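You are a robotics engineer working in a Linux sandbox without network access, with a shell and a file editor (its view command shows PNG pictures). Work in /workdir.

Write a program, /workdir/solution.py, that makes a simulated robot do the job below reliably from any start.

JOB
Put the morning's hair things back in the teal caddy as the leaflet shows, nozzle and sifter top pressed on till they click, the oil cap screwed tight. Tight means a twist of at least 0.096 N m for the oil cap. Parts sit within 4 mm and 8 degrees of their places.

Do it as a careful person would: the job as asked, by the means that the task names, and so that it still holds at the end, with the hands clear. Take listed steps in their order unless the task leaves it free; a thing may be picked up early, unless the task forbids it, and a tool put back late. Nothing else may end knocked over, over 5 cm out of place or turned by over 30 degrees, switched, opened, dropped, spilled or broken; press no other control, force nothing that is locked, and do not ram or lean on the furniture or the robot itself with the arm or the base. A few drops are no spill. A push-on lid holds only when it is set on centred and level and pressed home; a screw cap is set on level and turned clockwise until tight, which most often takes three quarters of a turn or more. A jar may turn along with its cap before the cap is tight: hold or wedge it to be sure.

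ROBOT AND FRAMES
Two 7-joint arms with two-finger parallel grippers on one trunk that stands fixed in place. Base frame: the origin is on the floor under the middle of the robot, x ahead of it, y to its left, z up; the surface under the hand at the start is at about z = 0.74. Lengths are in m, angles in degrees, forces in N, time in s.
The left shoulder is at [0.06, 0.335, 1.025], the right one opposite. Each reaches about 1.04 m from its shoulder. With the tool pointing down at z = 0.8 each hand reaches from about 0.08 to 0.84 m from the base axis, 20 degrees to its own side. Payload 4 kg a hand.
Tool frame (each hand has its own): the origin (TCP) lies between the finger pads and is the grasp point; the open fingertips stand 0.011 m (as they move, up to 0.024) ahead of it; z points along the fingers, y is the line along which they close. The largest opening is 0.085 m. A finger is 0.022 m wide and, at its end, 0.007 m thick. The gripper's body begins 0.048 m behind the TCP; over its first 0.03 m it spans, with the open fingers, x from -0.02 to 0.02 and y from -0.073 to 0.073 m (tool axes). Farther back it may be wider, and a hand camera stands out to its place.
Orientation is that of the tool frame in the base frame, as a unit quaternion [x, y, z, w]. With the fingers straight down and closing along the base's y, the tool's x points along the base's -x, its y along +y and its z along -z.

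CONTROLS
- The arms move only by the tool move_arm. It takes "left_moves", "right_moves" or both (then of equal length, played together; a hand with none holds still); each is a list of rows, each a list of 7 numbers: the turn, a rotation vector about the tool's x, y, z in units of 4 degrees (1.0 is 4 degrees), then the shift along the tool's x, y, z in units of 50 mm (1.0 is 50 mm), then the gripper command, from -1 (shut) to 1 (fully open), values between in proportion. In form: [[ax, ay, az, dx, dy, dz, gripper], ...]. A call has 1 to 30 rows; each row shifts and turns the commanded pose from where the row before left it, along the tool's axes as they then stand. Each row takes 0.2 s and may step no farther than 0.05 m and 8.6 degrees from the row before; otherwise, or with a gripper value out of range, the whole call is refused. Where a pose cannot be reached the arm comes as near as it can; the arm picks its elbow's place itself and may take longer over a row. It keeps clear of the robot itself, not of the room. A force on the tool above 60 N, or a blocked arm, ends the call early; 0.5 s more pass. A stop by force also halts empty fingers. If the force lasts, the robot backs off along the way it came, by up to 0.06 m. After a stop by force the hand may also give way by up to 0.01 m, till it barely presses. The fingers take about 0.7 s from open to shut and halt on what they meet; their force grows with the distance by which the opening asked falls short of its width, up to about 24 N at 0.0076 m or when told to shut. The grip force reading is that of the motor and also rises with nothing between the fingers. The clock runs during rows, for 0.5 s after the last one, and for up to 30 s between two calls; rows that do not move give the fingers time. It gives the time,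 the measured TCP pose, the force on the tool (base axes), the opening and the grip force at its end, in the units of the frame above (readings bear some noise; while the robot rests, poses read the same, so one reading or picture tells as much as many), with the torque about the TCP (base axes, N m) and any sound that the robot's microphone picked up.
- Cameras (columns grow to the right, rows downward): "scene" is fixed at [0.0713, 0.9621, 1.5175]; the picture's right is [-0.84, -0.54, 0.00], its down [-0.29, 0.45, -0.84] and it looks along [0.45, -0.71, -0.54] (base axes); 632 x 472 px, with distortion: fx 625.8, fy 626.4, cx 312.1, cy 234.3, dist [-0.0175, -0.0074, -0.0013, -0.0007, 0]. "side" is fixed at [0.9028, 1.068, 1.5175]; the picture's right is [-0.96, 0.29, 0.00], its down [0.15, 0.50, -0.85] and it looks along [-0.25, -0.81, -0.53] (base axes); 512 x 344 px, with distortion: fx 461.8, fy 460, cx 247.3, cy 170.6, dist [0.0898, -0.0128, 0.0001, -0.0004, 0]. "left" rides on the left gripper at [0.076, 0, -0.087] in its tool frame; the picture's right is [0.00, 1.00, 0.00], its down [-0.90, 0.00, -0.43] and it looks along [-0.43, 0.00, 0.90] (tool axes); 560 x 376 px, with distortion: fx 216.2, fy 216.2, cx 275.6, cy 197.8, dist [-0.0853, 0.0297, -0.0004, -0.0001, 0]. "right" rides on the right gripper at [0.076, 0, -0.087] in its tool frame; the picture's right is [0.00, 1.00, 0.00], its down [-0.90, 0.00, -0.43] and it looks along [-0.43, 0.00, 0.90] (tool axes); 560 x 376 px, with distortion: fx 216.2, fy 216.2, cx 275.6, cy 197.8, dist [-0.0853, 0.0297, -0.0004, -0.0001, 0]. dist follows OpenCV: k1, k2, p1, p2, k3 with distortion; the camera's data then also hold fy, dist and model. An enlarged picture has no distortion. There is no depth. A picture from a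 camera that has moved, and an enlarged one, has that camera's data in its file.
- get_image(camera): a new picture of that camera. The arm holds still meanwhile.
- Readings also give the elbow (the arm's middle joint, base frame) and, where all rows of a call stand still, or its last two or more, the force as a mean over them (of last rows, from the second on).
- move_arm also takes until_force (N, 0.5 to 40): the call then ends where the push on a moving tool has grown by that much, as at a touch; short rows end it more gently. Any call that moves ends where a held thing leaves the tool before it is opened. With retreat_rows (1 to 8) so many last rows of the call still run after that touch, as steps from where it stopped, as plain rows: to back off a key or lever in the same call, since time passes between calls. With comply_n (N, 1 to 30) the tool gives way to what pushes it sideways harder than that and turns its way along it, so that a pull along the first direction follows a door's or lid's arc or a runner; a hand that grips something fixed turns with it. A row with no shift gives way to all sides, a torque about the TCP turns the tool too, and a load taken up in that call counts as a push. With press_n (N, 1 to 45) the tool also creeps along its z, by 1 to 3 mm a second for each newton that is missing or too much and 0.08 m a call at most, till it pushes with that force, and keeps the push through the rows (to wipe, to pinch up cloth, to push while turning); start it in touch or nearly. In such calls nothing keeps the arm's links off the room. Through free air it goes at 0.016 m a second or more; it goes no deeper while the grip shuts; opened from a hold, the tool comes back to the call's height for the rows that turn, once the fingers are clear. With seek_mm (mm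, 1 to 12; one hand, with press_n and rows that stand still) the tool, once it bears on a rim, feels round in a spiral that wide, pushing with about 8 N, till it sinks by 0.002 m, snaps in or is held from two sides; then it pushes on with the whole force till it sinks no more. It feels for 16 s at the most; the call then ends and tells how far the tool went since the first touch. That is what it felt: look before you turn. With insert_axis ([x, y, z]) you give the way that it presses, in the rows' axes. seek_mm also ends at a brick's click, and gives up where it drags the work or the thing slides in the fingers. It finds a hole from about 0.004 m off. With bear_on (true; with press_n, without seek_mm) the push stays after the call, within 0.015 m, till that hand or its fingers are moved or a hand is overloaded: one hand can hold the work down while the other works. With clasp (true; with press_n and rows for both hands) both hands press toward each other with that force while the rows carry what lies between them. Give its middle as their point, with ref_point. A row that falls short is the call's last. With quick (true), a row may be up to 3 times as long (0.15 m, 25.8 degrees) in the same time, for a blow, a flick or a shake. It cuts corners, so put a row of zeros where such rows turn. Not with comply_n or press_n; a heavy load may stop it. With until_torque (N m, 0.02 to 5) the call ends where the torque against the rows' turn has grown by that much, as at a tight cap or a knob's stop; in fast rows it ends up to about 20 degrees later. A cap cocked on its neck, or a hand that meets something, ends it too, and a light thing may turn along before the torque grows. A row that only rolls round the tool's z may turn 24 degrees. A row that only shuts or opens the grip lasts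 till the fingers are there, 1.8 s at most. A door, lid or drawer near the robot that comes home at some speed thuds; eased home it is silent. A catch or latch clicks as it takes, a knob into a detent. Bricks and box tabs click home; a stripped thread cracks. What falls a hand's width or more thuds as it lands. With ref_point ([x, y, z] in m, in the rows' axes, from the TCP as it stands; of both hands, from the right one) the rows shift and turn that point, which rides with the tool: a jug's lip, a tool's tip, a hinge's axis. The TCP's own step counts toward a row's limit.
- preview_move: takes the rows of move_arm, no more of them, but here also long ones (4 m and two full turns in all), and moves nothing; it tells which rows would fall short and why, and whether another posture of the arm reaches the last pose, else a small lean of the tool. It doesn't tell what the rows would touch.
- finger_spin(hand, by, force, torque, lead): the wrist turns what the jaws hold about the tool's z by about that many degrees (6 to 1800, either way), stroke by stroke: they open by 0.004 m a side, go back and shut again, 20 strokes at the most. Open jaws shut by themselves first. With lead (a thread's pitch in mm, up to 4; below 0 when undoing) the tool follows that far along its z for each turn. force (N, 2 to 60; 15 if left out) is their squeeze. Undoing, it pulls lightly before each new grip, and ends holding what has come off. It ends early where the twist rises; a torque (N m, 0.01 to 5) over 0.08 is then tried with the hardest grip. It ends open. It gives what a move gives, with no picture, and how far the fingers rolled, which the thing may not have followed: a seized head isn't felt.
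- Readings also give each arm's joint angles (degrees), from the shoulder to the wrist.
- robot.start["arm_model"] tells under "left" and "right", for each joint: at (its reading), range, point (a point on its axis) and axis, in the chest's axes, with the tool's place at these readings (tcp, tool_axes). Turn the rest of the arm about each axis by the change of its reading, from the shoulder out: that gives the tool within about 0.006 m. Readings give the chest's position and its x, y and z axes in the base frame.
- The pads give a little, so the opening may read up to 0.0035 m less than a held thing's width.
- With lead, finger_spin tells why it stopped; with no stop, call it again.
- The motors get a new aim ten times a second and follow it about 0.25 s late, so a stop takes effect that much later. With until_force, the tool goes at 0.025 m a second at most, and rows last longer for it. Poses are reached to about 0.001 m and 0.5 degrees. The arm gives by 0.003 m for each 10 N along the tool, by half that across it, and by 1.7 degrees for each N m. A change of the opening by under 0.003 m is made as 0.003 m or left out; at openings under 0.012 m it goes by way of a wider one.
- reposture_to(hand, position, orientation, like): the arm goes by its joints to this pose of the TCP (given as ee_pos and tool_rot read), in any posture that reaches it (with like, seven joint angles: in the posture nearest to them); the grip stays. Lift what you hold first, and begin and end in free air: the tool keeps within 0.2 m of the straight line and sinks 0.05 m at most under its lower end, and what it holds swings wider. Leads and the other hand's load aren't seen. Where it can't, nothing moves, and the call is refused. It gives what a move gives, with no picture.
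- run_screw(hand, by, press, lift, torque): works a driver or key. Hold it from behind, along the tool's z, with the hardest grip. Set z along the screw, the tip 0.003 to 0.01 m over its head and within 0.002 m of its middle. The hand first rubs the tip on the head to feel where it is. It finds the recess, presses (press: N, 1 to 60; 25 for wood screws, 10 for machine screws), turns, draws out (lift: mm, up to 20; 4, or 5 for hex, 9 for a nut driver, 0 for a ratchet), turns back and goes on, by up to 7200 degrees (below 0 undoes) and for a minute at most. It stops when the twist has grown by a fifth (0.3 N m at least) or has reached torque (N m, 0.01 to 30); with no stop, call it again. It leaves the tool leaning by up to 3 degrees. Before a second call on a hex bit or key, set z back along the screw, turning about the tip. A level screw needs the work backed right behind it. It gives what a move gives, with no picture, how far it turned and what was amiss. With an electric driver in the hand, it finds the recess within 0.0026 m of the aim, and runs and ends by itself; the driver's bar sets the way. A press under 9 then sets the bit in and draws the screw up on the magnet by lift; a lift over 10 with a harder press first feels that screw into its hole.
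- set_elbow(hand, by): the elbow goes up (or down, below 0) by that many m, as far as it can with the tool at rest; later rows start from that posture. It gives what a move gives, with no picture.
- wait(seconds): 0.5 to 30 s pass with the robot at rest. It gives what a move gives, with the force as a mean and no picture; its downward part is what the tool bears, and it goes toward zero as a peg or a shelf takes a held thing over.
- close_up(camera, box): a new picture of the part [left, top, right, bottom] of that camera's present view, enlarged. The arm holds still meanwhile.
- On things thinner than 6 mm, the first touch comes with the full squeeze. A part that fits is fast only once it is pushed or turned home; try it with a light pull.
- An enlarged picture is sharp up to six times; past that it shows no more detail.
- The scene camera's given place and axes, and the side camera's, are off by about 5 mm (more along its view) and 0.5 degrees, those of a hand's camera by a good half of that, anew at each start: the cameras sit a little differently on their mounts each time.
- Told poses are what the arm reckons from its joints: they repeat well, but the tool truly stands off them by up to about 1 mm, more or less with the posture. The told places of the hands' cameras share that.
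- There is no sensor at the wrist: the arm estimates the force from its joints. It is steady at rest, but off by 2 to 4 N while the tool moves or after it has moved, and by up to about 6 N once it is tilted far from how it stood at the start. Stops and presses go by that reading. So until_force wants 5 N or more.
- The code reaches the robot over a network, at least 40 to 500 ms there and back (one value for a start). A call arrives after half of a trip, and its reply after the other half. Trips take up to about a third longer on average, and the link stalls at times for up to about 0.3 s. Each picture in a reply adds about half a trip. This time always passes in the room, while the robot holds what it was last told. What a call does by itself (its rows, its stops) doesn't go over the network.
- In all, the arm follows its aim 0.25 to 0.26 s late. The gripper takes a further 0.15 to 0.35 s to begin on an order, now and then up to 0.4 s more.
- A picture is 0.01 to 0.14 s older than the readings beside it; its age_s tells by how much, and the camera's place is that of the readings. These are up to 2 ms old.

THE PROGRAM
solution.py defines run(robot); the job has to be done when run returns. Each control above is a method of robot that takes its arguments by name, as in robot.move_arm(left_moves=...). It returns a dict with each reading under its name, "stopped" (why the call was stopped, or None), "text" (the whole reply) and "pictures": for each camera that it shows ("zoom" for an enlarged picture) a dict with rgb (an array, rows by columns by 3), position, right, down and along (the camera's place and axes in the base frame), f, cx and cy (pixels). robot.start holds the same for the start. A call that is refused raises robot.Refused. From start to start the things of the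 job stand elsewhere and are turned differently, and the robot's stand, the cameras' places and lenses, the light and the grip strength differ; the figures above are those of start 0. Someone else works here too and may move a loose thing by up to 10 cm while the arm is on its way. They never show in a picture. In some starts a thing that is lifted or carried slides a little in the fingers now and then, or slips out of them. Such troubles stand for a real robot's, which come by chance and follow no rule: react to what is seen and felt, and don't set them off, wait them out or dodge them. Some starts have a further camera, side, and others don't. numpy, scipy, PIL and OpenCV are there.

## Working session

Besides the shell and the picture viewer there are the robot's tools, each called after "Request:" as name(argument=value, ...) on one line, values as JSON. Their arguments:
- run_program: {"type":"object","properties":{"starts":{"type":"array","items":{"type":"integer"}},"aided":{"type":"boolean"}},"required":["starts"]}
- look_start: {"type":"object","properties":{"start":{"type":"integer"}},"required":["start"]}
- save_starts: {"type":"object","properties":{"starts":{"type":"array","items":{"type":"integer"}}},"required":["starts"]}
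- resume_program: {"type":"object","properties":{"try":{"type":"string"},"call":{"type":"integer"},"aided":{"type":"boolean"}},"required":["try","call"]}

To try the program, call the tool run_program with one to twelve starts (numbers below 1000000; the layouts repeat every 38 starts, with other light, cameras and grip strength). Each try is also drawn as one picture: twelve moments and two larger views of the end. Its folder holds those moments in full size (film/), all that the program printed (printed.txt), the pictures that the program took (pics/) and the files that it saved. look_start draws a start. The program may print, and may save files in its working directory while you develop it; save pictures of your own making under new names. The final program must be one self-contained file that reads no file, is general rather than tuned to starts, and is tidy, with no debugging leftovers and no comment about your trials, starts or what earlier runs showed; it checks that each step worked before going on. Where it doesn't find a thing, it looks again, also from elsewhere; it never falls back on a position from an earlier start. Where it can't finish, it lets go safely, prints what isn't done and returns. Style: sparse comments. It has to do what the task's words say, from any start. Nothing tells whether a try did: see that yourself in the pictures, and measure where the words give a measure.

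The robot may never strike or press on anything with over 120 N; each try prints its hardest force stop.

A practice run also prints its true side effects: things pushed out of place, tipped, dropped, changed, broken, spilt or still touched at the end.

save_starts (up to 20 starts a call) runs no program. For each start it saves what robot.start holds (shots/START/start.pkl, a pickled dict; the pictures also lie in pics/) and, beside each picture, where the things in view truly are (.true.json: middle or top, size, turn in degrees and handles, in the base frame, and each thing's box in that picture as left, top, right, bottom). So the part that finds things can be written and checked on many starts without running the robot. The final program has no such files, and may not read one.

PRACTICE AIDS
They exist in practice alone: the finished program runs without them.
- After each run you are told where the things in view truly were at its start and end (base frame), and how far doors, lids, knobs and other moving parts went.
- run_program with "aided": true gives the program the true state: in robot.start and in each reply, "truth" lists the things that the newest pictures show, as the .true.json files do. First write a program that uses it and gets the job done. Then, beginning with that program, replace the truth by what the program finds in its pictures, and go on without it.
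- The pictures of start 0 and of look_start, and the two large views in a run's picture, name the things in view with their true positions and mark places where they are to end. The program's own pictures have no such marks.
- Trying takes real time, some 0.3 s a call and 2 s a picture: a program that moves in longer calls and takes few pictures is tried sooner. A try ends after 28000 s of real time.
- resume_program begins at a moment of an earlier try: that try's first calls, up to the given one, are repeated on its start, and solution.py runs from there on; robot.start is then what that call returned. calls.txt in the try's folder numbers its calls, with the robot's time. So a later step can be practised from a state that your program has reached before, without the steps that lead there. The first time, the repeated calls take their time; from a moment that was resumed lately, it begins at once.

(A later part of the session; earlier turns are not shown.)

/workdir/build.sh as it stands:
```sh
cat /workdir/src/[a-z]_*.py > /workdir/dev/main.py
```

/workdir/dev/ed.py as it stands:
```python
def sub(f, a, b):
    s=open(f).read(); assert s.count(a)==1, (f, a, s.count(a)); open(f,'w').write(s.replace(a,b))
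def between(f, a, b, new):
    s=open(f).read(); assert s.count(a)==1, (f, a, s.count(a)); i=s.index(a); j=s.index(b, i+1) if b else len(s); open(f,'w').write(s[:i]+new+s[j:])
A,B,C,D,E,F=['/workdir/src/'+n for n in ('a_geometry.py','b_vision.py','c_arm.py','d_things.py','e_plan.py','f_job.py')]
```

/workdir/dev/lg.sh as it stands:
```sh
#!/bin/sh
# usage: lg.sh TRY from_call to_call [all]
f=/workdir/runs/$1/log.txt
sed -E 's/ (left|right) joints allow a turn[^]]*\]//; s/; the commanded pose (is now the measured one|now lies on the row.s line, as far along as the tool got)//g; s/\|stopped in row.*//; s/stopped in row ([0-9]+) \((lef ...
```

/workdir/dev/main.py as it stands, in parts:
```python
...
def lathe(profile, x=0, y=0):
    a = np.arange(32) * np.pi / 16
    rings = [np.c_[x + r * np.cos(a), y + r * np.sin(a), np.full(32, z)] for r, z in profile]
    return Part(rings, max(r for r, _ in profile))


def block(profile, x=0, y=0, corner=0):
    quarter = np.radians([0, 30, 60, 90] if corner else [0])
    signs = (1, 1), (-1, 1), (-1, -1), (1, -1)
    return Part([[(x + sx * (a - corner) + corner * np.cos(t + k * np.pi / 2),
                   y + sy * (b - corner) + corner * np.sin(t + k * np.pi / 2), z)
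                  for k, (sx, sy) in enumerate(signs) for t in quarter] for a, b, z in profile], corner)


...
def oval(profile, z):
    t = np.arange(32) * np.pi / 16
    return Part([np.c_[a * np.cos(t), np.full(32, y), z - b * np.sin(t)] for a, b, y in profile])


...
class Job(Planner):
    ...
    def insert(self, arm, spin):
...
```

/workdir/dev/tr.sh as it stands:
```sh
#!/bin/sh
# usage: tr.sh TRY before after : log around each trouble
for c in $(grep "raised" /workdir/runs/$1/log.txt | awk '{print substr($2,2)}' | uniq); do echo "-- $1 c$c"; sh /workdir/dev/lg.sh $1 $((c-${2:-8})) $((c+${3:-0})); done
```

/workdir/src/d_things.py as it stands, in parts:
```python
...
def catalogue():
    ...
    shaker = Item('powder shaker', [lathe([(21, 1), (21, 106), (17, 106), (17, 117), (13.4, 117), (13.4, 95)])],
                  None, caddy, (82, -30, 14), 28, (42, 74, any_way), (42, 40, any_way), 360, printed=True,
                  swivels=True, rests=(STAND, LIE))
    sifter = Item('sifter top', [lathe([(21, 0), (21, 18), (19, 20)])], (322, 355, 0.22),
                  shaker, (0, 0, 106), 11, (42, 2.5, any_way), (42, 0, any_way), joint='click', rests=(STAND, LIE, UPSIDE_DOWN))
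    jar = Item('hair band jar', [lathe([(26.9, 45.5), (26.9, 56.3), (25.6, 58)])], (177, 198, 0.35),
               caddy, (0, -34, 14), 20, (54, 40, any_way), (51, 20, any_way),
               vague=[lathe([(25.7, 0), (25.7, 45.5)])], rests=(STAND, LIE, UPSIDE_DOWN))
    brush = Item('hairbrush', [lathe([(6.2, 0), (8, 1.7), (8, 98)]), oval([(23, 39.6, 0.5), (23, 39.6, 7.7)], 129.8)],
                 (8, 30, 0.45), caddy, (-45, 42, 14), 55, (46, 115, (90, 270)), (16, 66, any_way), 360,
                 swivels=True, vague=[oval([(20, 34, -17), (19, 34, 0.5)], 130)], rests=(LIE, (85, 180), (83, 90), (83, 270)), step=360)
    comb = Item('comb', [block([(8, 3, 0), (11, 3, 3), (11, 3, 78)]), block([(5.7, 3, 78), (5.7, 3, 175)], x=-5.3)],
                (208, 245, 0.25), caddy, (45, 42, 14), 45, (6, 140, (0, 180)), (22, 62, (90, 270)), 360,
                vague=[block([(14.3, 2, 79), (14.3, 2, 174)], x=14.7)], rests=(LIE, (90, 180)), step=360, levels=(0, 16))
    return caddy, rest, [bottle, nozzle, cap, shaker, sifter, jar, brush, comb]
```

```bash
cd /workdir && sed -n 278,390p src/f_job.py
```

```text
        near = np.abs(offsets) < 29
        found = ink[near].mean() > 0.2
        shaker.facing_known = found and weight[near].min() > 0.25
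        turn = (peak + np.average(offsets[near], weights=ink[near]) if found
                else angles[gaussian_filter1d(weight, 15, mode='wrap').argmin()])
        shaker.pose = shaker.pose @ about(Z, turn)

    def find_front(self, thing):
        """Look at a printed thing from the side until its print has been read."""
        read, views = self.read_label if thing.step else self.read_print, []
        if not thing.placed:
            read(thing, [self.look_at(name, thing, 20) for name in self.fixed])
        for _ in range(4):
            fronts = -(thing.pose @ about(Z, np.arange(0, 360, thing.step or 360)))[:, :3, Y]
            arm = self.look_from(thing.centre, 210, lambda rays, joints: (
                25 * np.maximum((rays @ fronts.T).min(1) + 0.6, 0)
                + sum(6 * np.exp(-angle_between(rays, thing.centre - view.eye) / 20) for view in views)))
            before = thing.centre
            if not thing.placed:
                self.notice([self.look(arm.name), self.look('scene')])
            views = views * int(norm(thing.centre - before) < 5) + [self.look_at(arm.name, thing, 20)]
            if thing.placed:
                thing.pose = fit(views[-1:], thing, thing.pose, (1, 1, 0.5, 0.2, 0.2, 1), others=self.around(thing))
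            else:
                self.measure(thing, views[-2:])
            read(thing, views)
            if thing.facing_known:
                return

    def measure_turn(self, thing):
        """Find how a thing is turned in its seat by looking down along it."""
        top = (thing.pose @ along(Z, thing.height))[:3, 3]
        arm = self.look_from(top, 170, lambda rays, joints: angle_between(rays, [0, 0, -1]) / 3)
        views = [self.look_at(name, thing) for name in (arm.name, *self.fixed)]
        thing.pose = fit(views, thing, thing.pose, (0.7, 0.7, 0.5, 0.7, 0.7, 6), thing.pose, self.around(thing))

    def views_of_held(self, arm, view=None):
        return [view or self.look_at(arm.name, arm.held)] + [self.look_at(name, arm.held, 35) for name in self.fixed]

    def measure_held(self, arm, views):
        """Fit the held thing between the pads; returns how far it has slid, which the pictures must show clearly."""
        thing, others, before = arm.held, self.around(arm.held), arm.held.pose
        down = arm.pose[:3, Y] * arm.pose[Z, Y] - [0, 0, 1]
        sunk = max(pose(at=np.outer(range(0, 32, 2), down)) @ before,
                   key=lambda T: edge_match(views, thing, T, others, slack=1))
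        trials = [(T, (s, 0.4, s, 0.4, s, 0.6), handicap)
                  for T, s, handicap in ((before, 1, 0), (before, 4, 0.05), (sunk, 2, 0.1))]
        thing.pose = best_fit(views, thing, trials, arm.pose, others)
        return norm((thing.pose @ inv(before) @ arm.pose - arm.pose)[:3, 3])

    def measure_seat(self, thing, views):
        """Fit the caddy to the first of these close pictures, and the thing's parent in it to all of them."""
        caddy, parent = self.caddy, thing.parent
        caddy.pose = fit(views[:1], caddy, caddy.pose, (2, 2, 0.6, 0.05, 0.05, 0.3), thing.seat, self.around(caddy))
        if edge_match(views[:1], caddy, caddy.pose, self.around(caddy)) < 0.3:
            caddy.lost = True
            raise Trouble('the caddy is not where it was')
        if parent is not caddy:
            T = upright(parent.pose)
            parent.pose = fit(views, parent, T, (0.6, 0.6, 0.2, 0.15, 0.15, 1), T, self.around(parent))

    # Handling

    def inspect(self, thing):
        """Look closely from above and from the hand's place before the grip; returns the hand and its grip."""
        views = []
        for _ in range(5):
            if not views and not thing.facing_known:
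                self.find_front(thing)
            cost, arm, grips, grip = self.choose_pick(thing, thing.pose)
            if np.isinf(cost):
                self.fence_in(thing)
                raise Trouble(f'neither hand can get at the {thing.name}')
            hover, opening = thing.pose @ grip @ along(Z, -grips.back), grips.width + 2 * PLAY
            if not views:
                shifts = np.array([(-65, 0, -30), (-45, 55, -30), (-45, -55, -30), (0, 75, -20), (0, -75, -20),
                                   (-65, 0, -70), (0, 75, -70), (0, -75, -70), (60, 0, -20), (0, 0, -60), (0, 0, 0)])
                tools = hover @ pose(at=shifts)
                self.travel(arm, tools[self.rate(arm, tools, 85, [self.other(arm)], cost=np.arange(11)).argmin()], 85)
                before = thing.pose
                self.notice([self.look(arm.name), self.look('scene')])
                if thing.pose is before:
                    views = [self.look_at(arm.name, thing, 22)]
                    self.measure(thing, views)
                continue
            self.travel(arm, hover, max(opening, 70))
            views = views[:1] + [self.look_at(arm.name, thing)]
            before = thing.pose
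            self.measure(thing, views)
            # The same grip serves if the thing's frame has only been turned by the measurement.
            tools = thing.pose @ grips.poses
            distance, angle = apart(before @ grip, tools)
            k = np.argmin(distance + angle)
            if grips is thing.grips_at(thing.pose) and distance[k] + angle[k] < 30:
                cost = self.rate_pick(arm, thing, thing.pose)
                if np.isfinite(cost[k]):
                    return arm, grips, grips.poses[k]
        raise Trouble(f'no good grip on the {thing.name} was found')

    def close_on(self, arm, thing, grips, grip):
        tool = thing.pose @ grip
        arm.asked = grips.width + 2 * PLAY
        arm.move([tool @ along(Z, -grips.back + 8)])
        arm.go(tool @ along(Z, -grips.back + 12), 0.8)
        if arm.feel(tool) > 3:
            raise Trouble(f'the fingers met something on their way to the {thing.name}')
        arm.grip(0)
        if abs(arm.opening - grips.width) > 4:
            thing.lost = not thing.placed
            raise Trouble(f'the fingers did not close on the {thing.name}')
        arm.grips, arm.width = grips, arm.opening

    def take(self, arm, thing):
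```

```bash
cd /workdir && PYTHONPATH=dev:$PYTHONPATH python - <<'E'
from ed import *
sub(D,"[lathe([(6.2, 0), (8, 1.7), (8, 98)]), oval([(23, 39.6, 0.5), (23, 39.6, 7.7)], 129.8)]","[lathe([(6.2, 0), (8.1, 1.7), (8.1, 97.7)]), oval([(23.2, 39.8, 0), (23.2, 39.8, 7.7)], 129.5)]")
sub(D,"vague=[oval([(20, 34, -17), (19, 34, 0.5)], 130)]","vague=[oval([(20, 34, -17), (19, 34, 0)], 130)]")
sub(D,"block([(5.7, 3, 78), (5.7, 3, 175)], x=-5.3)","block([(6, 3, 78), (6, 3, 175)], x=-5)")
sub(D,"block([(14.3, 2, 79), (14.3, 2, 174)], x=14.7)","block([(14, 2, 79), (14, 2, 174)], x=15)")
E
sh build.sh; python -c "import sys; sys.path.insert(0,'dev'); import main"; cat solution.py
```

```text
import sys
sys.path.insert(0, '/workdir/dev')
from dbg import run
```

Request:
run_program(starts=[11,20,5,30,19,3,28,0], aided=true)

```text
start 11: the program ran to its end; ended at 622 s after 400 calls; force stops 0; side effects: none; picture: runs/020_start11/film.png
truly, at the start (base frame, m): hair care caddy middle [0.698, 0.246, 0.774], turned -91.0 degrees; coconut oil bottle middle [0.613, -0.028, 0.794], turned -90.0 degrees; powder shaker middle [0.454, 0.07, 0.798], turned -98.0 degrees; hair band jar middle [0.715, 0.059, 0.769], turned 61.0 degrees; small hairbrush middle [0.566, -0.145, 0.752], turned -80.0 degrees; wide-tooth comb middle [0.638, 0.484, 0.759], turned -80.0 degrees; dripper nozzle middle [0.596, 0.031, 0.754], turned -31.0 degrees; oil cap middle [0.53, 0.361, 0.762], turned -1.0 degrees; sifter top middle [0.722, -0.252, 0.75], turned 33.0 degrees
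truly, at the end (base frame, m): hair care caddy middle [0.698, 0.246, 0.774], turned -92.0 degrees; coconut oil bottle middle [0.67, 0.329, 0.808], turned -93.0 degrees; powder shaker middle [0.666, 0.165, 0.812], turned -92.0 degrees; hair band jar middle [0.665, 0.247, 0.783], turned 44.0 degrees; small hairbrush middle [0.737, 0.291, 0.839], turned -92.0 degrees; wide-tooth comb middle [0.739, 0.19, 0.841], turned -91.0 degrees; dripper nozzle middle [0.67, 0.329, 0.869], turned -3.0 degrees; oil cap middle [0.67, 0.329, 0.867], turned -18.0 degrees; sifter top middle [0.666, 0.165, 0.869], turned 121.0 degrees
Everything is back in the caddy.
sim 622 s, real 1117 s, calls 400

start 20: the program ran to its end; ended at 509 s after 389 calls; force stops 0; side effects: none; picture: runs/020_start20/film.png
truly, at the start (base frame, m): hair care caddy middle [0.679, -0.07, 0.774], turned -98.0 degrees; coconut oil bottle middle [0.816, -0.05, 0.794], turned -176.0 degrees; powder shaker middle [0.538, -0.155, 0.798], turned 144.0 degrees; hair band jar middle [0.435, -0.172, 0.769], turned -79.0 degrees; small hairbrush middle [0.753, -0.298, 0.752], turned -104.0 degrees; wide-tooth comb middle [0.592, 0.231, 0.759], turned -90.0 degrees; dripper nozzle middle [0.508, -0.066, 0.754], turned -125.0 degrees; oil cap middle [0.61, 0.102, 0.762], turned 95.0 degrees; sifter top middle [0.53, 0.04, 0.75], turned 45.0 degrees; wooden rest middle [0.591, 0.208, 0.748], turned -90.0 degrees; medium heated roller middle [0.638, 0.46, 0.771], turned 90.0 degrees; large heated roller middle [0.708, 0.46, 0.771], turned 90.0 degrees; heater lead middle [0.731, 0.425, 0.743]
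truly, at the end (base frame, m): hair care caddy middle [0.679, -0.07, 0.774], turned -98.0 degrees; coconut oil bottle middle [0.66, 0.015, 0.808], turned -100.0 degrees; powder shaker middle [0.638, -0.148, 0.812], turned -100.0 degrees; hair band jar middle [0.646, -0.065, 0.783], turned -86.0 degrees; small hairbrush middle [0.721, -0.03, 0.839], turned -98.0 degrees; wide-tooth comb middle [0.714, -0.128, 0.841], turned -98.0 degrees; dripper nozzle middle [0.66, 0.015, 0.869], turned -104.0 degrees; oil cap middle [0.66, 0.015, 0.867], turned 85.0 degrees; sifter top middle [0.638, -0.148, 0.869], turned 39.0 degrees
Everything is back in the caddy.
sim 509 s, real 984 s, calls 389

start 5: the program ran to its end; ended at 913 s after 479 calls; force stops 0; side effects: none; picture: runs/020_start5/film.png
truly, at the start (base frame, m): hair care caddy middle [0.732, -0.053, 0.774], turned -3.0 degrees; coconut oil bottle middle [0.754, 0.102, 0.794], turned 176.0 degrees; powder shaker middle [0.537, -0.05, 0.798], turned 71.0 degrees; hair band jar middle [0.461, -0.103, 0.769], turned -162.0 degrees; small hairbrush middle [0.754, -0.276, 0.752], turned -123.0 degrees; wide-tooth comb middle [0.735, 0.379, 0.759], turned -99.0 degrees; dripper nozzle middle [0.573, 0.246, 0.754], turned -80.0 degrees; oil cap middle [0.736, 0.174, 0.762], turned -52.0 degrees; sifter top middle [0.59, -0.209, 0.75], turned -35.0 degrees
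truly, at the end (base frame, m): hair care caddy middle [0.732, -0.051, 0.774], turned -4.0 degrees; coconut oil bottle middle [0.648, -0.076, 0.808], turned 175.0 degrees; powder shaker middle [0.812, -0.087, 0.812], turned 0.0 degrees; hair band jar middle [0.731, -0.086, 0.783], turned 129.0 degrees; small hairbrush middle [0.69, -0.011, 0.839], turned -4.0 degrees; wide-tooth comb middle [0.789, -0.013, 0.841], turned -4.0 degrees; oil cap middle [0.648, -0.076, 0.867], turned -104.0 degrees; sifter top middle [0.812, -0.087, 0.869], turned -97.0 degrees
Trouble: the nozzle slipped out of the fingers.
Trouble: the comb slipped out of the fingers.
Everything is back in the caddy.
sim 913 s, real 1481 s, calls 479

start 30: the program ran to its end; ended at 651 s after 442 calls; force stops 0; side effects: none; picture: runs/020_start30/film.png
truly, at the start (base frame, m): hair care caddy middle [0.498, 0.135, 0.774], turned -166.0 degrees; coconut oil bottle middle [0.404, 0.306, 0.794], turned -87.0 degrees; powder shaker middle [0.684, -0.273, 0.798], turned 61.0 degrees; hair band jar middle [0.562, -0.052, 0.769], turned -116.0 degrees; small hairbrush middle [0.575, -0.136, 0.752], turned -83.0 degrees; wide-tooth comb middle [0.571, 0.445, 0.759], turned -52.0 degrees; dripper nozzle middle [0.649, 0.446, 0.76], turned 174.0 degrees; oil cap middle [0.693, 0.122, 0.762], turned 62.0 degrees; sifter top middle [0.725, -0.1, 0.75], turned -157.0 degrees; wooden rest middle [0.585, 0.427, 0.748], turned -52.0 degrees
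truly, at the end (base frame, m): hair care caddy middle [0.498, 0.135, 0.774], turned -166.0 degrees; coconut oil bottle middle [0.57, 0.185, 0.808], turned 12.0 degrees; powder shaker middle [0.411, 0.144, 0.812], turned -168.0 degrees; hair band jar middle [0.49, 0.168, 0.783], turned -102.0 degrees; small hairbrush middle [0.551, 0.111, 0.839], turned -166.0 degrees; wide-tooth comb middle [0.454, 0.08, 0.841], turned -165.0 degrees; dripper nozzle middle [0.57, 0.185, 0.869], turned 142.0 degrees; oil cap middle [0.57, 0.185, 0.867], turned 59.0 degrees; sifter top middle [0.411, 0.144, 0.87], turned -132.0 degrees
Trouble: the oil bottle did not go in.
Everything is back in the caddy.
sim 651 s, real 1233 s, calls 442

start 19: the program ran to its end; ended at 730 s after 467 calls; force stops 0; side effects: none; picture: runs/020_start19/film.png
truly, at the start (base frame, m): hair care caddy middle [0.653, -0.025, 0.774], turned 146.0 degrees; coconut oil bottle middle [0.434, -0.056, 0.794], turned 51.0 degrees; powder shaker middle [0.603, -0.284, 0.798], turned 104.0 degrees; hair band jar middle [0.757, -0.378, 0.769], turned 111.0 degrees; small hairbrush middle [0.602, -0.398, 0.752], turned -89.0 degrees; wide-tooth comb middle [0.574, 0.288, 0.759], turned -92.0 degrees; dripper nozzle middle [0.533, 0.17, 0.754], turned -34.0 degrees; oil cap middle [0.393, 0.1, 0.762], turned 130.0 degrees; sifter top middle [0.458, -0.232, 0.75], turned 175.0 degrees; wooden rest middle [0.573, 0.265, 0.748], turned -92.0 degrees
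truly, at the end (base frame, m): hair care caddy middle [0.653, -0.025, 0.774], turned 146.0 degrees; coconut oil bottle middle [0.738, -0.046, 0.808], turned -35.0 degrees; powder shaker middle [0.601, 0.046, 0.812], turned 145.0 degrees; hair band jar middle [0.672, 0.004, 0.783], turned -178.0 degrees; small hairbrush middle [0.67, -0.081, 0.839], turned 148.0 degrees; wide-tooth comb middle [0.584, -0.029, 0.841], turned 146.0 degrees; dripper nozzle middle [0.738, -0.046, 0.869], turned -116.0 degrees; oil cap middle [0.738, -0.046, 0.867], turned 11.0 degrees; sifter top middle [0.601, 0.046, 0.869], turned -173.0 degrees
Trouble: the fingers did not close on the oil cap.
Everything is back in the caddy.
sim 730 s, real 1259 s, calls 467

start 3: the program ran to its end; ended at 598 s after 403 calls; force stops 0; side effects: none; picture: runs/020_start3/film.png
truly, at the start (base frame, m): hair care caddy middle [0.561, 0.075, 0.774], turned 103.0 degrees; coconut oil bottle middle [0.708, 0.08, 0.794], turned -159.0 degrees; powder shaker middle [0.349, 0.049, 0.798], turned -37.0 degrees; hair band jar middle [0.641, -0.122, 0.769], turned -29.0 degrees; small hairbrush middle [0.619, -0.235, 0.752], turned -81.0 degrees; wide-tooth comb middle [0.66, 0.414, 0.759], turned -110.0 degrees; dripper nozzle middle [0.469, 0.261, 0.754], turned 97.0 degrees; oil cap middle [0.59, 0.254, 0.762], turned 35.0 degrees; sifter top middle [0.436, -0.177, 0.75], turned 42.0 degrees; wooden rest middle [0.652, 0.392, 0.748], turned -110.0 degrees; medium heated roller middle [0.538, 0.56, 0.771], turned 90.0 degrees; caddy leaflet middle [0.854, 0.084, 0.873], turned -88.0 degrees; heater lead middle [0.631, 0.525, 0.743]; large heated roller middle [0.608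, 0.56, 0.771], turned 90.0 degrees
truly, at the end (base frame, m): hair care caddy middle [0.561, 0.075, 0.774], turned 103.0 degrees; coconut oil bottle middle [0.608, 0.002, 0.808], turned 101.0 degrees; powder shaker middle [0.572, 0.162, 0.812], turned 104.0 degrees; hair band jar middle [0.593, 0.082, 0.783], turned -2.0 degrees; small hairbrush middle [0.535, 0.023, 0.839], turned 102.0 degrees; wide-tooth comb middle [0.508, 0.121, 0.841], turned 103.0 degrees; oil cap middle [0.608, 0.002, 0.867], turned 17.0 degrees; sifter top middle [0.572, 0.162, 0.869], turned 73.0 degrees
Everything is back in the caddy.
sim 598 s, real 1121 s, calls 403

start 28: the program ran to its end; ended at 602 s after 399 calls; force stops 0; side effects: none; picture: runs/020_start28/film.png
truly, at the start (base frame, m): hair care caddy middle [0.66, -0.018, 0.774], turned -97.0 degrees; coconut oil bottle middle [0.514, 0.149, 0.794], turned 0.0 degrees; powder shaker middle [0.814, 0.077, 0.798], turned -14.0 degrees; hair band jar middle [0.504, -0.078, 0.769], turned 178.0 degrees; small hairbrush middle [0.723, -0.261, 0.752], turned -70.0 degrees; wide-tooth comb middle [0.683, 0.353, 0.759], turned -98.0 degrees; dripper nozzle middle [0.721, 0.147, 0.754], turned -81.0 degrees; oil cap middle [0.478, 0.073, 0.762], turned -124.0 degrees; sifter top middle [0.703, -0.397, 0.75], turned 29.0 degrees; wooden rest middle [0.679, 0.331, 0.748], turned -98.0 degrees
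truly, at the end (base frame, m): hair care caddy middle [0.66, -0.018, 0.774], turned -97.0 degrees; coconut oil bottle middle [0.641, 0.068, 0.808], turned -99.0 degrees; powder shaker middle [0.621, -0.095, 0.812], turned -97.0 degrees; hair band jar middle [0.627, -0.013, 0.783], turned 155.0 degrees; small hairbrush middle [0.704, 0.022, 0.839], turned -97.0 degrees; wide-tooth comb middle [0.695, -0.077, 0.841], turned -99.0 degrees; dripper nozzle middle [0.641, 0.068, 0.869], turned -87.0 degrees; oil cap middle [0.641, 0.068, 0.867], turned -102.0 degrees; sifter top middle [0.621, -0.095, 0.869], turned 51.0 degrees
Trouble: the nozzle is not where it was thought to be.
Everything is back in the caddy.
sim 602 s, real 1108 s, calls 399

start 0: the program ran to its end; ended at 541 s after 376 calls; force stops 0; side effects: none; picture: runs/020_start0/film.png
truly, at the start (base frame, m): hair care caddy middle [0.627, 0.087, 0.774], turned 102.0 degrees; coconut oil bottle middle [0.769, 0.115, 0.794], turned 74.0 degrees; powder shaker middle [0.601, -0.155, 0.798], turned 78.0 degrees; hair band jar middle [0.74, -0.357, 0.769], turned 13.0 degrees; small hairbrush middle [0.7, -0.231, 0.752], turned -85.0 degrees; wide-tooth comb middle [0.691, 0.378, 0.759], turned -81.0 degrees; dripper nozzle middle [0.623, 0.27, 0.754], turned 124.0 degrees; oil cap middle [0.427, 0.232, 0.762], turned 159.0 degrees; sifter top middle [0.522, -0.184, 0.75], turned 13.0 degrees; wooden rest middle [0.694, 0.355, 0.748], turned -81.0 degrees; medium heated roller middle [0.638, 0.51, 0.771], turned 90.0 degrees
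truly, at the end (base frame, m): hair care caddy middle [0.627, 0.087, 0.774], turned 102.0 degrees; coconut oil bottle middle [0.673, 0.013, 0.808], turned 100.0 degrees; powder shaker middle [0.639, 0.174, 0.812], turned 102.0 degrees; hair band jar middle [0.66, 0.094, 0.783], turned 129.0 degrees; small hairbrush middle [0.599, 0.036, 0.839], turned 106.0 degrees; wide-tooth comb middle [0.577, 0.132, 0.842], turned 102.0 degrees; dripper nozzle middle [0.673, 0.013, 0.869], turned 74.0 degrees; oil cap middle [0.673, 0.013, 0.867], turned -121.0 degrees; sifter top middle [0.639, 0.174, 0.869], turned 56.0 degrees
Everything is back in the caddy.
sim 541 s, real 1012 s, calls 376
```

```bash
cd /workdir && ls runs/020_start0 && cat runs/020_start0/printed.txt && df -h /workdir | tail -1 && du -sh runs; for s in 5 30 19 28; do sh dev/tr.sh 020_start$s 8 4; done
```

```text
calls.txt
film
film.png
log.txt
ov
pics
printed.txt
snap
solution.py
Everything is back in the caddy.
sim 541 s, real 1012 s, calls 376
/dev/vda        252G   14G   68G  17% /
13G	runs
-- 020_start5 c86
c79 fit nozzle moved [0.2 -0.1 0.2] [-0. 0. -0.] match [0.97] 044_nozzle
c79 fit nozzle moved [0.3 -0.1 0.6] [-0.4 0.6 -0. ] match [0.96] 045_nozzle
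c79 = measure None [nozzle at [574.4 244.6 754.7] err [1.4 -1.4 0.7] yaw_err 0.0 tilt 0.1/0]
c79 choose_pick nozzle [574.4 244.6 740.2] 022_choose_pick
c79 = choose_pick (1.29,left,Grips,[-1.8 -1.8 37.3])
c80 > left=2 -> [567.9 239.6 818.5] o=69.8 F=[-0.1 -0.6 -0.6] q=[22 40 12 95 -2 42 -56] 
c81 fit nozzle moved [-0.1 0.1 0.2] [-0. 0. -0.] match [0.91, 0.9] 046_nozzle
c81 fit nozzle moved [-0. 0.1 0.3] [-0.2 0.4 0. ] match [0.93, 0.91] 047_nozzle
c81 = measure None [nozzle at [574.4 244.7 754.8] err [1.4 -1.3 0.8] yaw_err 0.0 tilt 0.1/0]
c82 > left=1 -> [569.4 239.3 812.1] o=28.4 F=[-0.3 -0.2 -1.2] q=[22 41 12 96 -2 40 -56] 
c83 > left=1 -> [569.7 239.8 807.1] o=28.4 F=[0. 0.7 -1.5] q=[22 42 12 95 -2 40 -56] 
c84 > left=3 until_force=8 -> [572.8 243. 777.9] o=28.4 F=[0.2 0.4 -0.5] q=[21 45 12 96 -3 36 -56] 
c85 > left=1 -> [572.7 243. 777.7] o=11.9 F=[0.1 0.8 -0.5] q=[21 45 12 96 -3 36 -56] 
c86 > left=3 -> [572.7 242.9 803. ] o=0.0 F=[-1. -0.8 -1.7] q=[21 42 12 95 -2 39 -56] STOP r3 the held thing left the tool
c86 raised Trouble the nozzle slipped out of the fingers
c87 > left=1 -> [572.7 242.9 803.1] o=40.0 F=[-0.9 -0.9 -1.7] q=[21 42 12 95 -2 39 -56] 
c88 > left=4 -> [566.2 236.9 862.1] o=40.0 F=[0. 0.2 -0.5] q=[23 36 13 93 -2 47 -56] 
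c88 find_again nozzle 
c89 > left=6 -> [423.1 350.5 972.2] o=85.3 F=[-0.5 0.6 -0.5] q=[12 12 18 108 -4 61 -52] 
-- 020_start5 c407
c399 > right=1 -> [499.4 -1.3 897.2] o=6.1 F=[-0.2 -1.9 1.6] q=[4 46 -4 103 -74 61 -129] 
c400 > left=1 -> [530.9 90.5 859.9] o=62.3 F=[0.6 -0.8 -0.3] q=[6 39 -6 98 -38 45 127] 
c401 > left=3 -> [530.7 125.1 921.1] o=62.3 F=[0. -1.9 -0.5] q=[3 32 -5 95 -34 54 124] 
c402 > wait seconds=0.5 
c404 fit comb moved [-0.3 3.1 -0.9] [2. 0.2 0.2] match [0.96, 0.17] 199_comb
c405 > left=3 -> [531.8 150.1 965.1] o=62.3 F=[0.3 -1.6 -1.8] q=[0 29 -4 92 -32 61 122] 
c406 > left=8 -> [329.9 340. 1149.7] o=62.3 F=[0.8 -0.5 -0.9] q=[-3 -6 0 93 0 93 120] 
c406 = choose_seat 0
c406 insert right 0 
c407 > right=30 -> [466.2 -37.4 1064.5] o=0.0 F=[-0.3 0.2 0.4] q=[11 22 -5 87 -37 72 -122] STOP r17 the held thing left the tool|heard: thud
c407 raised Trouble the comb slipped out of the fingers
c408 > right=1 -> [466.2 -37.2 1064.8] o=40.0 F=[-0.5 -0.1 0.5] q=[11 22 -5 87 -37 72 -122] |heard: thud
c409 > right=4 -> [472.9 -73.3 1113.2] o=40.0 F=[-0.3 -0.8 1.1] q=[7 20 -3 81 -36 81 -123] 
c409 find_again comb 
c410 > right=8 -> [329.3 -339.8 1149.5] o=40.0 F=[0.8 -1. -0.3] q=[2 -6 4 93 0 93 -120] 
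c411 > left=8 -> [491.8 115.3 1003. ] o=85.3 F=[1.2 -0.5 -0.4] q=[6 25 -7 89 -24 68 97] 
-- 020_start30 c103
c95 > left=1 -> [570.6 182.8 866.6] o=40.0 F=[0.1 0.2 -0.8] q=[41 45 44 84 -33 64 -96] 
c96 > left=1 -> [570.1 182.7 866.1] o=40.0 F=[-0.5 -0.7 -1.9] q=[41 45 44 85 -33 63 -96] 
c97 > left=1 -> [570.3 183.1 866.7] o=40.0 F=[-0.9 -1. -1.5] q=[41 45 44 85 -33 64 -96] 
c98 > left=6 until_force=7 -> [570.4 183.3 841.3] o=40.0 F=[-1.2 -1.3 0.8] q=[40 47 43 86 -34 60 -95] STOP r6 touch
c99 > left=10 press_n=10 insert_axis=[-0.01, -0.0, 1.0] seek_mm=3 -> [568. 184.6 841.1] o=40.0 F=[-4.1 -7.1 5.4] q=[40 45 41 89 -33 56 -91] |the left tool went since the first touch: [-0.0027, 0.0012,
c100 > left=2 until_force=10 -> [568.4 184.6 840.9] o=40.3 F=[0.8 -0.9 -0.6] q=[40 45 41 89 -33 56 -92] STOP r2 touch
c101 > left=2 until_force=10 -> [568.5 184.6 840.9] o=40.3 F=[0. -0.5 0.1] q=[40 45 41 89 -33 56 -92] STOP r2 touch
c102 > left=2 until_force=10 -> [568.6 184.5 840.7] o=40.3 F=[0.5 -1.3 -0.2] q=[40 45 41 89 -33 57 -92] STOP r2 touch
c103 > left=3 -> [570.6 183.6 882.5] o=40.3 F=[-0.2 -0.5 -1.5] q=[40 43 43 84 -31 64 -97] 
c103 raised Trouble the oil bottle did not go in
c106 fit oil bottle moved [-0.2 -1.2 -2.2] [-1.1 -0.6 -0.4] match [0.46, 0.73, 0.0] 061_oil_bottle
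c106 fit oil bottle moved [0.1 -0.4 -5.3] [0.4 -0.9 0. ] match [0.76, 0.86, 0.0] 062_oil_bottle
c106 fit oil bottle moved [0.1 -0.3 0.7] [0.4 -0.9 -0. ] match [0.77, 0.87, 0.0] 063_oil_bottle
c106 = choose_seat 0
c106 insert left 0 
c107 > left=1 -> [570.2 182.5 887.2] o=40.3 F=[0.3 -0.4 -2.3] q=[42 43 44 84 -30 64 -98] 
-- 020_start19 c116
c110 fit oil cap moved [0.8 0.1 -0.6] [-0. 0. -0.] match [0.99] 062_oil_cap
c110 fit oil cap moved [0.5 0. -1.1] [-0.3 0.9 -0. ] match [0.99] 063_oil_cap
c110 = measure None [oil cap at [392.8 100.1 761.4] err [-0.2 0.1 -0.6] yaw_err 0.0 tilt 0.0/0]
c110 choose_pick oil cap [392.8 100.1 739.4] 034_choose_pick
c110 = choose_pick (8.76,right,Grips,[-1. -1.7 44.7])
c111 > right=2 -> [388.4 92.5 832.1] o=70.0 F=[1.5 0.7 2.4] q=[55 39 6 95 -8 39 15] 
c112 fit oil cap moved [-0.1 -0.1 0.6] [0. 0. 0.] match [0.94, 0.85] 064_oil_cap
c112 fit oil cap moved [-0.1 -0. 0.7] [0.3 0. 0. ] match [0.93, 0.88] 065_oil_cap
c112 = measure None [oil cap at [392.7 100. 761.9] err [-0.3 0. -0.1] yaw_err 0.0 tilt 0.1/0]
c113 > right=1 -> [388.7 92.9 825.4] o=44.8 F=[1.5 1.2 2.3] q=[55 39 6 95 -8 38 15] 
c114 > right=1 -> [389.3 93.8 821.4] o=44.8 F=[1.1 1. 2.7] q=[55 40 6 95 -8 38 15] 
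c115 > right=4 until_force=8 -> [391.3 98.2 784.4] o=44.8 F=[0.7 0.6 0.5] q=[54 44 5 95 -8 34 16] 
c116 > right=1 -> [391.3 98.2 784.8] o=0.0 F=[0.6 0.5 0.4] q=[54 44 5 95 -8 34 16] 
c116 raised Trouble the fingers did not close on the oil cap
c117 > right=1 -> [391.3 98.2 784.8] o=39.9 F=[0.5 0.4 0.4] q=[54 44 5 95 -8 34 16] 
c118 > right=4 -> [388.1 91.4 844.5] o=39.9 F=[0.4 0.7 -0.3] q=[55 37 5 94 -7 41 15] 
c118 find_again oil cap 
c119 > right=15 -> [329.2 -339.4 1151.1] o=39.9 F=[2.1 2.3 -0.5] q=[26 -8 24 94 3 93 10] 
c120 > left=6 -> [344.2 278. 971.9] o=85.1 F=[0.4 0.4 0.7] q=[58 2 50 120 -2 59 -27] 
-- 020_start28 c80
c72 fit oil bottle moved [1.4 0.1 1.5] [0.3 1.2 0. ] match [0.78] 046_oil_bottle
c72 = check_seated 1.52 [oil bottle at [641.6 67.5 807.2] err [0.6 0.5 -0.8] yaw_err -0.4 tilt 0.0/0]
c72 true_up oil bottle 
c72 find_front oil bottle 
c73 > left=5 -> [625. 39.6 917.9] o=85.3 F=[-0.8 -2.2 -1.9] q=[37 54 -4 50 28 82 75] 
c74 fit oil bottle moved [-0.3 0.7 0.5] [-0. 0.1 0.1] match [0.75] 047_oil_bottle
c74 read_label oil bottle (View) 018_read_label
c74 = read_label None [oil bottle at [642.4 67.7 807.6] err [1.4 0.7 -0.4] yaw_err -0.3 tilt 0.1/0]
c74 = find_front None [oil bottle at [642.4 67.7 807.6] err [1.4 0.7 -0.4] yaw_err -0.3 tilt 0.1/0]
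c74 = true_up None [oil bottle at [641.6 67.5 807.2] err [0.6 0.5 -0.8] yaw_err -0.4 tilt 0.0/0]
c74 = put None [oil bottle at [641.6 67.5 807.2] err [0.6 0.5 -0.8] yaw_err -0.4 tilt 0.0/0]
c74 put nozzle 
c74 choose_pick nozzle [720.8 146.8 740. ] 019_choose_pick
c74 = choose_pick (-0.08,left,Grips,[-0. -0. 36.])
c75 > left=8 -> [721.6 212.9 847.6] o=85.3 F=[-1.3 -1.2 2.6] q=[7 61 -9 43 9 77 76] 
c78 fit nozzle moved [0.4 -0. -0.1] [-0. -0. -0.] match [0.96] 048_nozzle
c78 fit nozzle moved [0.4 -0. -0.5] [-0.4 -0.1 -0. ] match [0.94] 049_nozzle
c78 = measure None [nozzle at [721.1 146.7 754.4] err [0.1 -0.3 0.4] yaw_err 0.0 tilt 0.0/0]
c78 choose_pick nozzle [721.1 146.7 739.9] 022_choose_pick
c78 = choose_pick (-0.06,left,Grips,[-0. -0. 36.])
c79 > left=2 -> [720.9 146.1 817.4] o=69.9 F=[-1.7 -0.2 0. ] q=[13 65 -9 39 9 76 71] 
c80 fit nozzle moved [0. 0. -0.1] [-0. -0. -0.] match [0.96, 0.0] 050_nozzle
c80 fit nozzle moved [-0. 0. -0.4] [-0.4 -0.1 -0. ] match [0.94, 0.0] 051_nozzle
c80 fit nozzle moved [0. 0. -0.1] [-0. -0. -0.] match [0.96, 0.0] 052_nozzle
c80 fit nozzle moved [-0. 0. -0.4] [-0.4 -0.1 -0. ] match [0.94, 0.0] 053_nozzle
c80 fit nozzle moved [-0.2 -0.3 0.7] [-0. -2.4 -0.9] match [0.42, 0.0] 054_nozzle
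c80 fit nozzle moved [0. 0.5 0.9] [-1.6 -0.1 -0.1] match [0.4, 0.0] 055_nozzle
c80 fit nozzle moved [-0. -0.2 0.7] [-0. -0.3 -0.1] match [0.4, 0.0] 056_nozzle
c80 fit nozzle moved [0. 0.4 0.8] [-2.9 0.1 -0.2] match [0.4, 0.0] 057_nozzle
c80 raised Trouble the nozzle is not where it was thought to be
c81 > left=1 -> [720.9 146.2 817.6] o=84.0 F=[-1.7 0.1 -0.2] q=[13 65 -9 39 9 76 71] 
c82 > left=4 -> [721.4 146.6 877.6] o=84.0 F=[-2. -1.3 0.4] q=[13 63 -9 33 8 84 72] 
c82 find_again nozzle 
c83 > left=9 -> [775.6 340.9 956.6] o=84.0 F=[-0.5 -1.3 1.9] q=[-14 49 -12 53 -10 61 51] 
```

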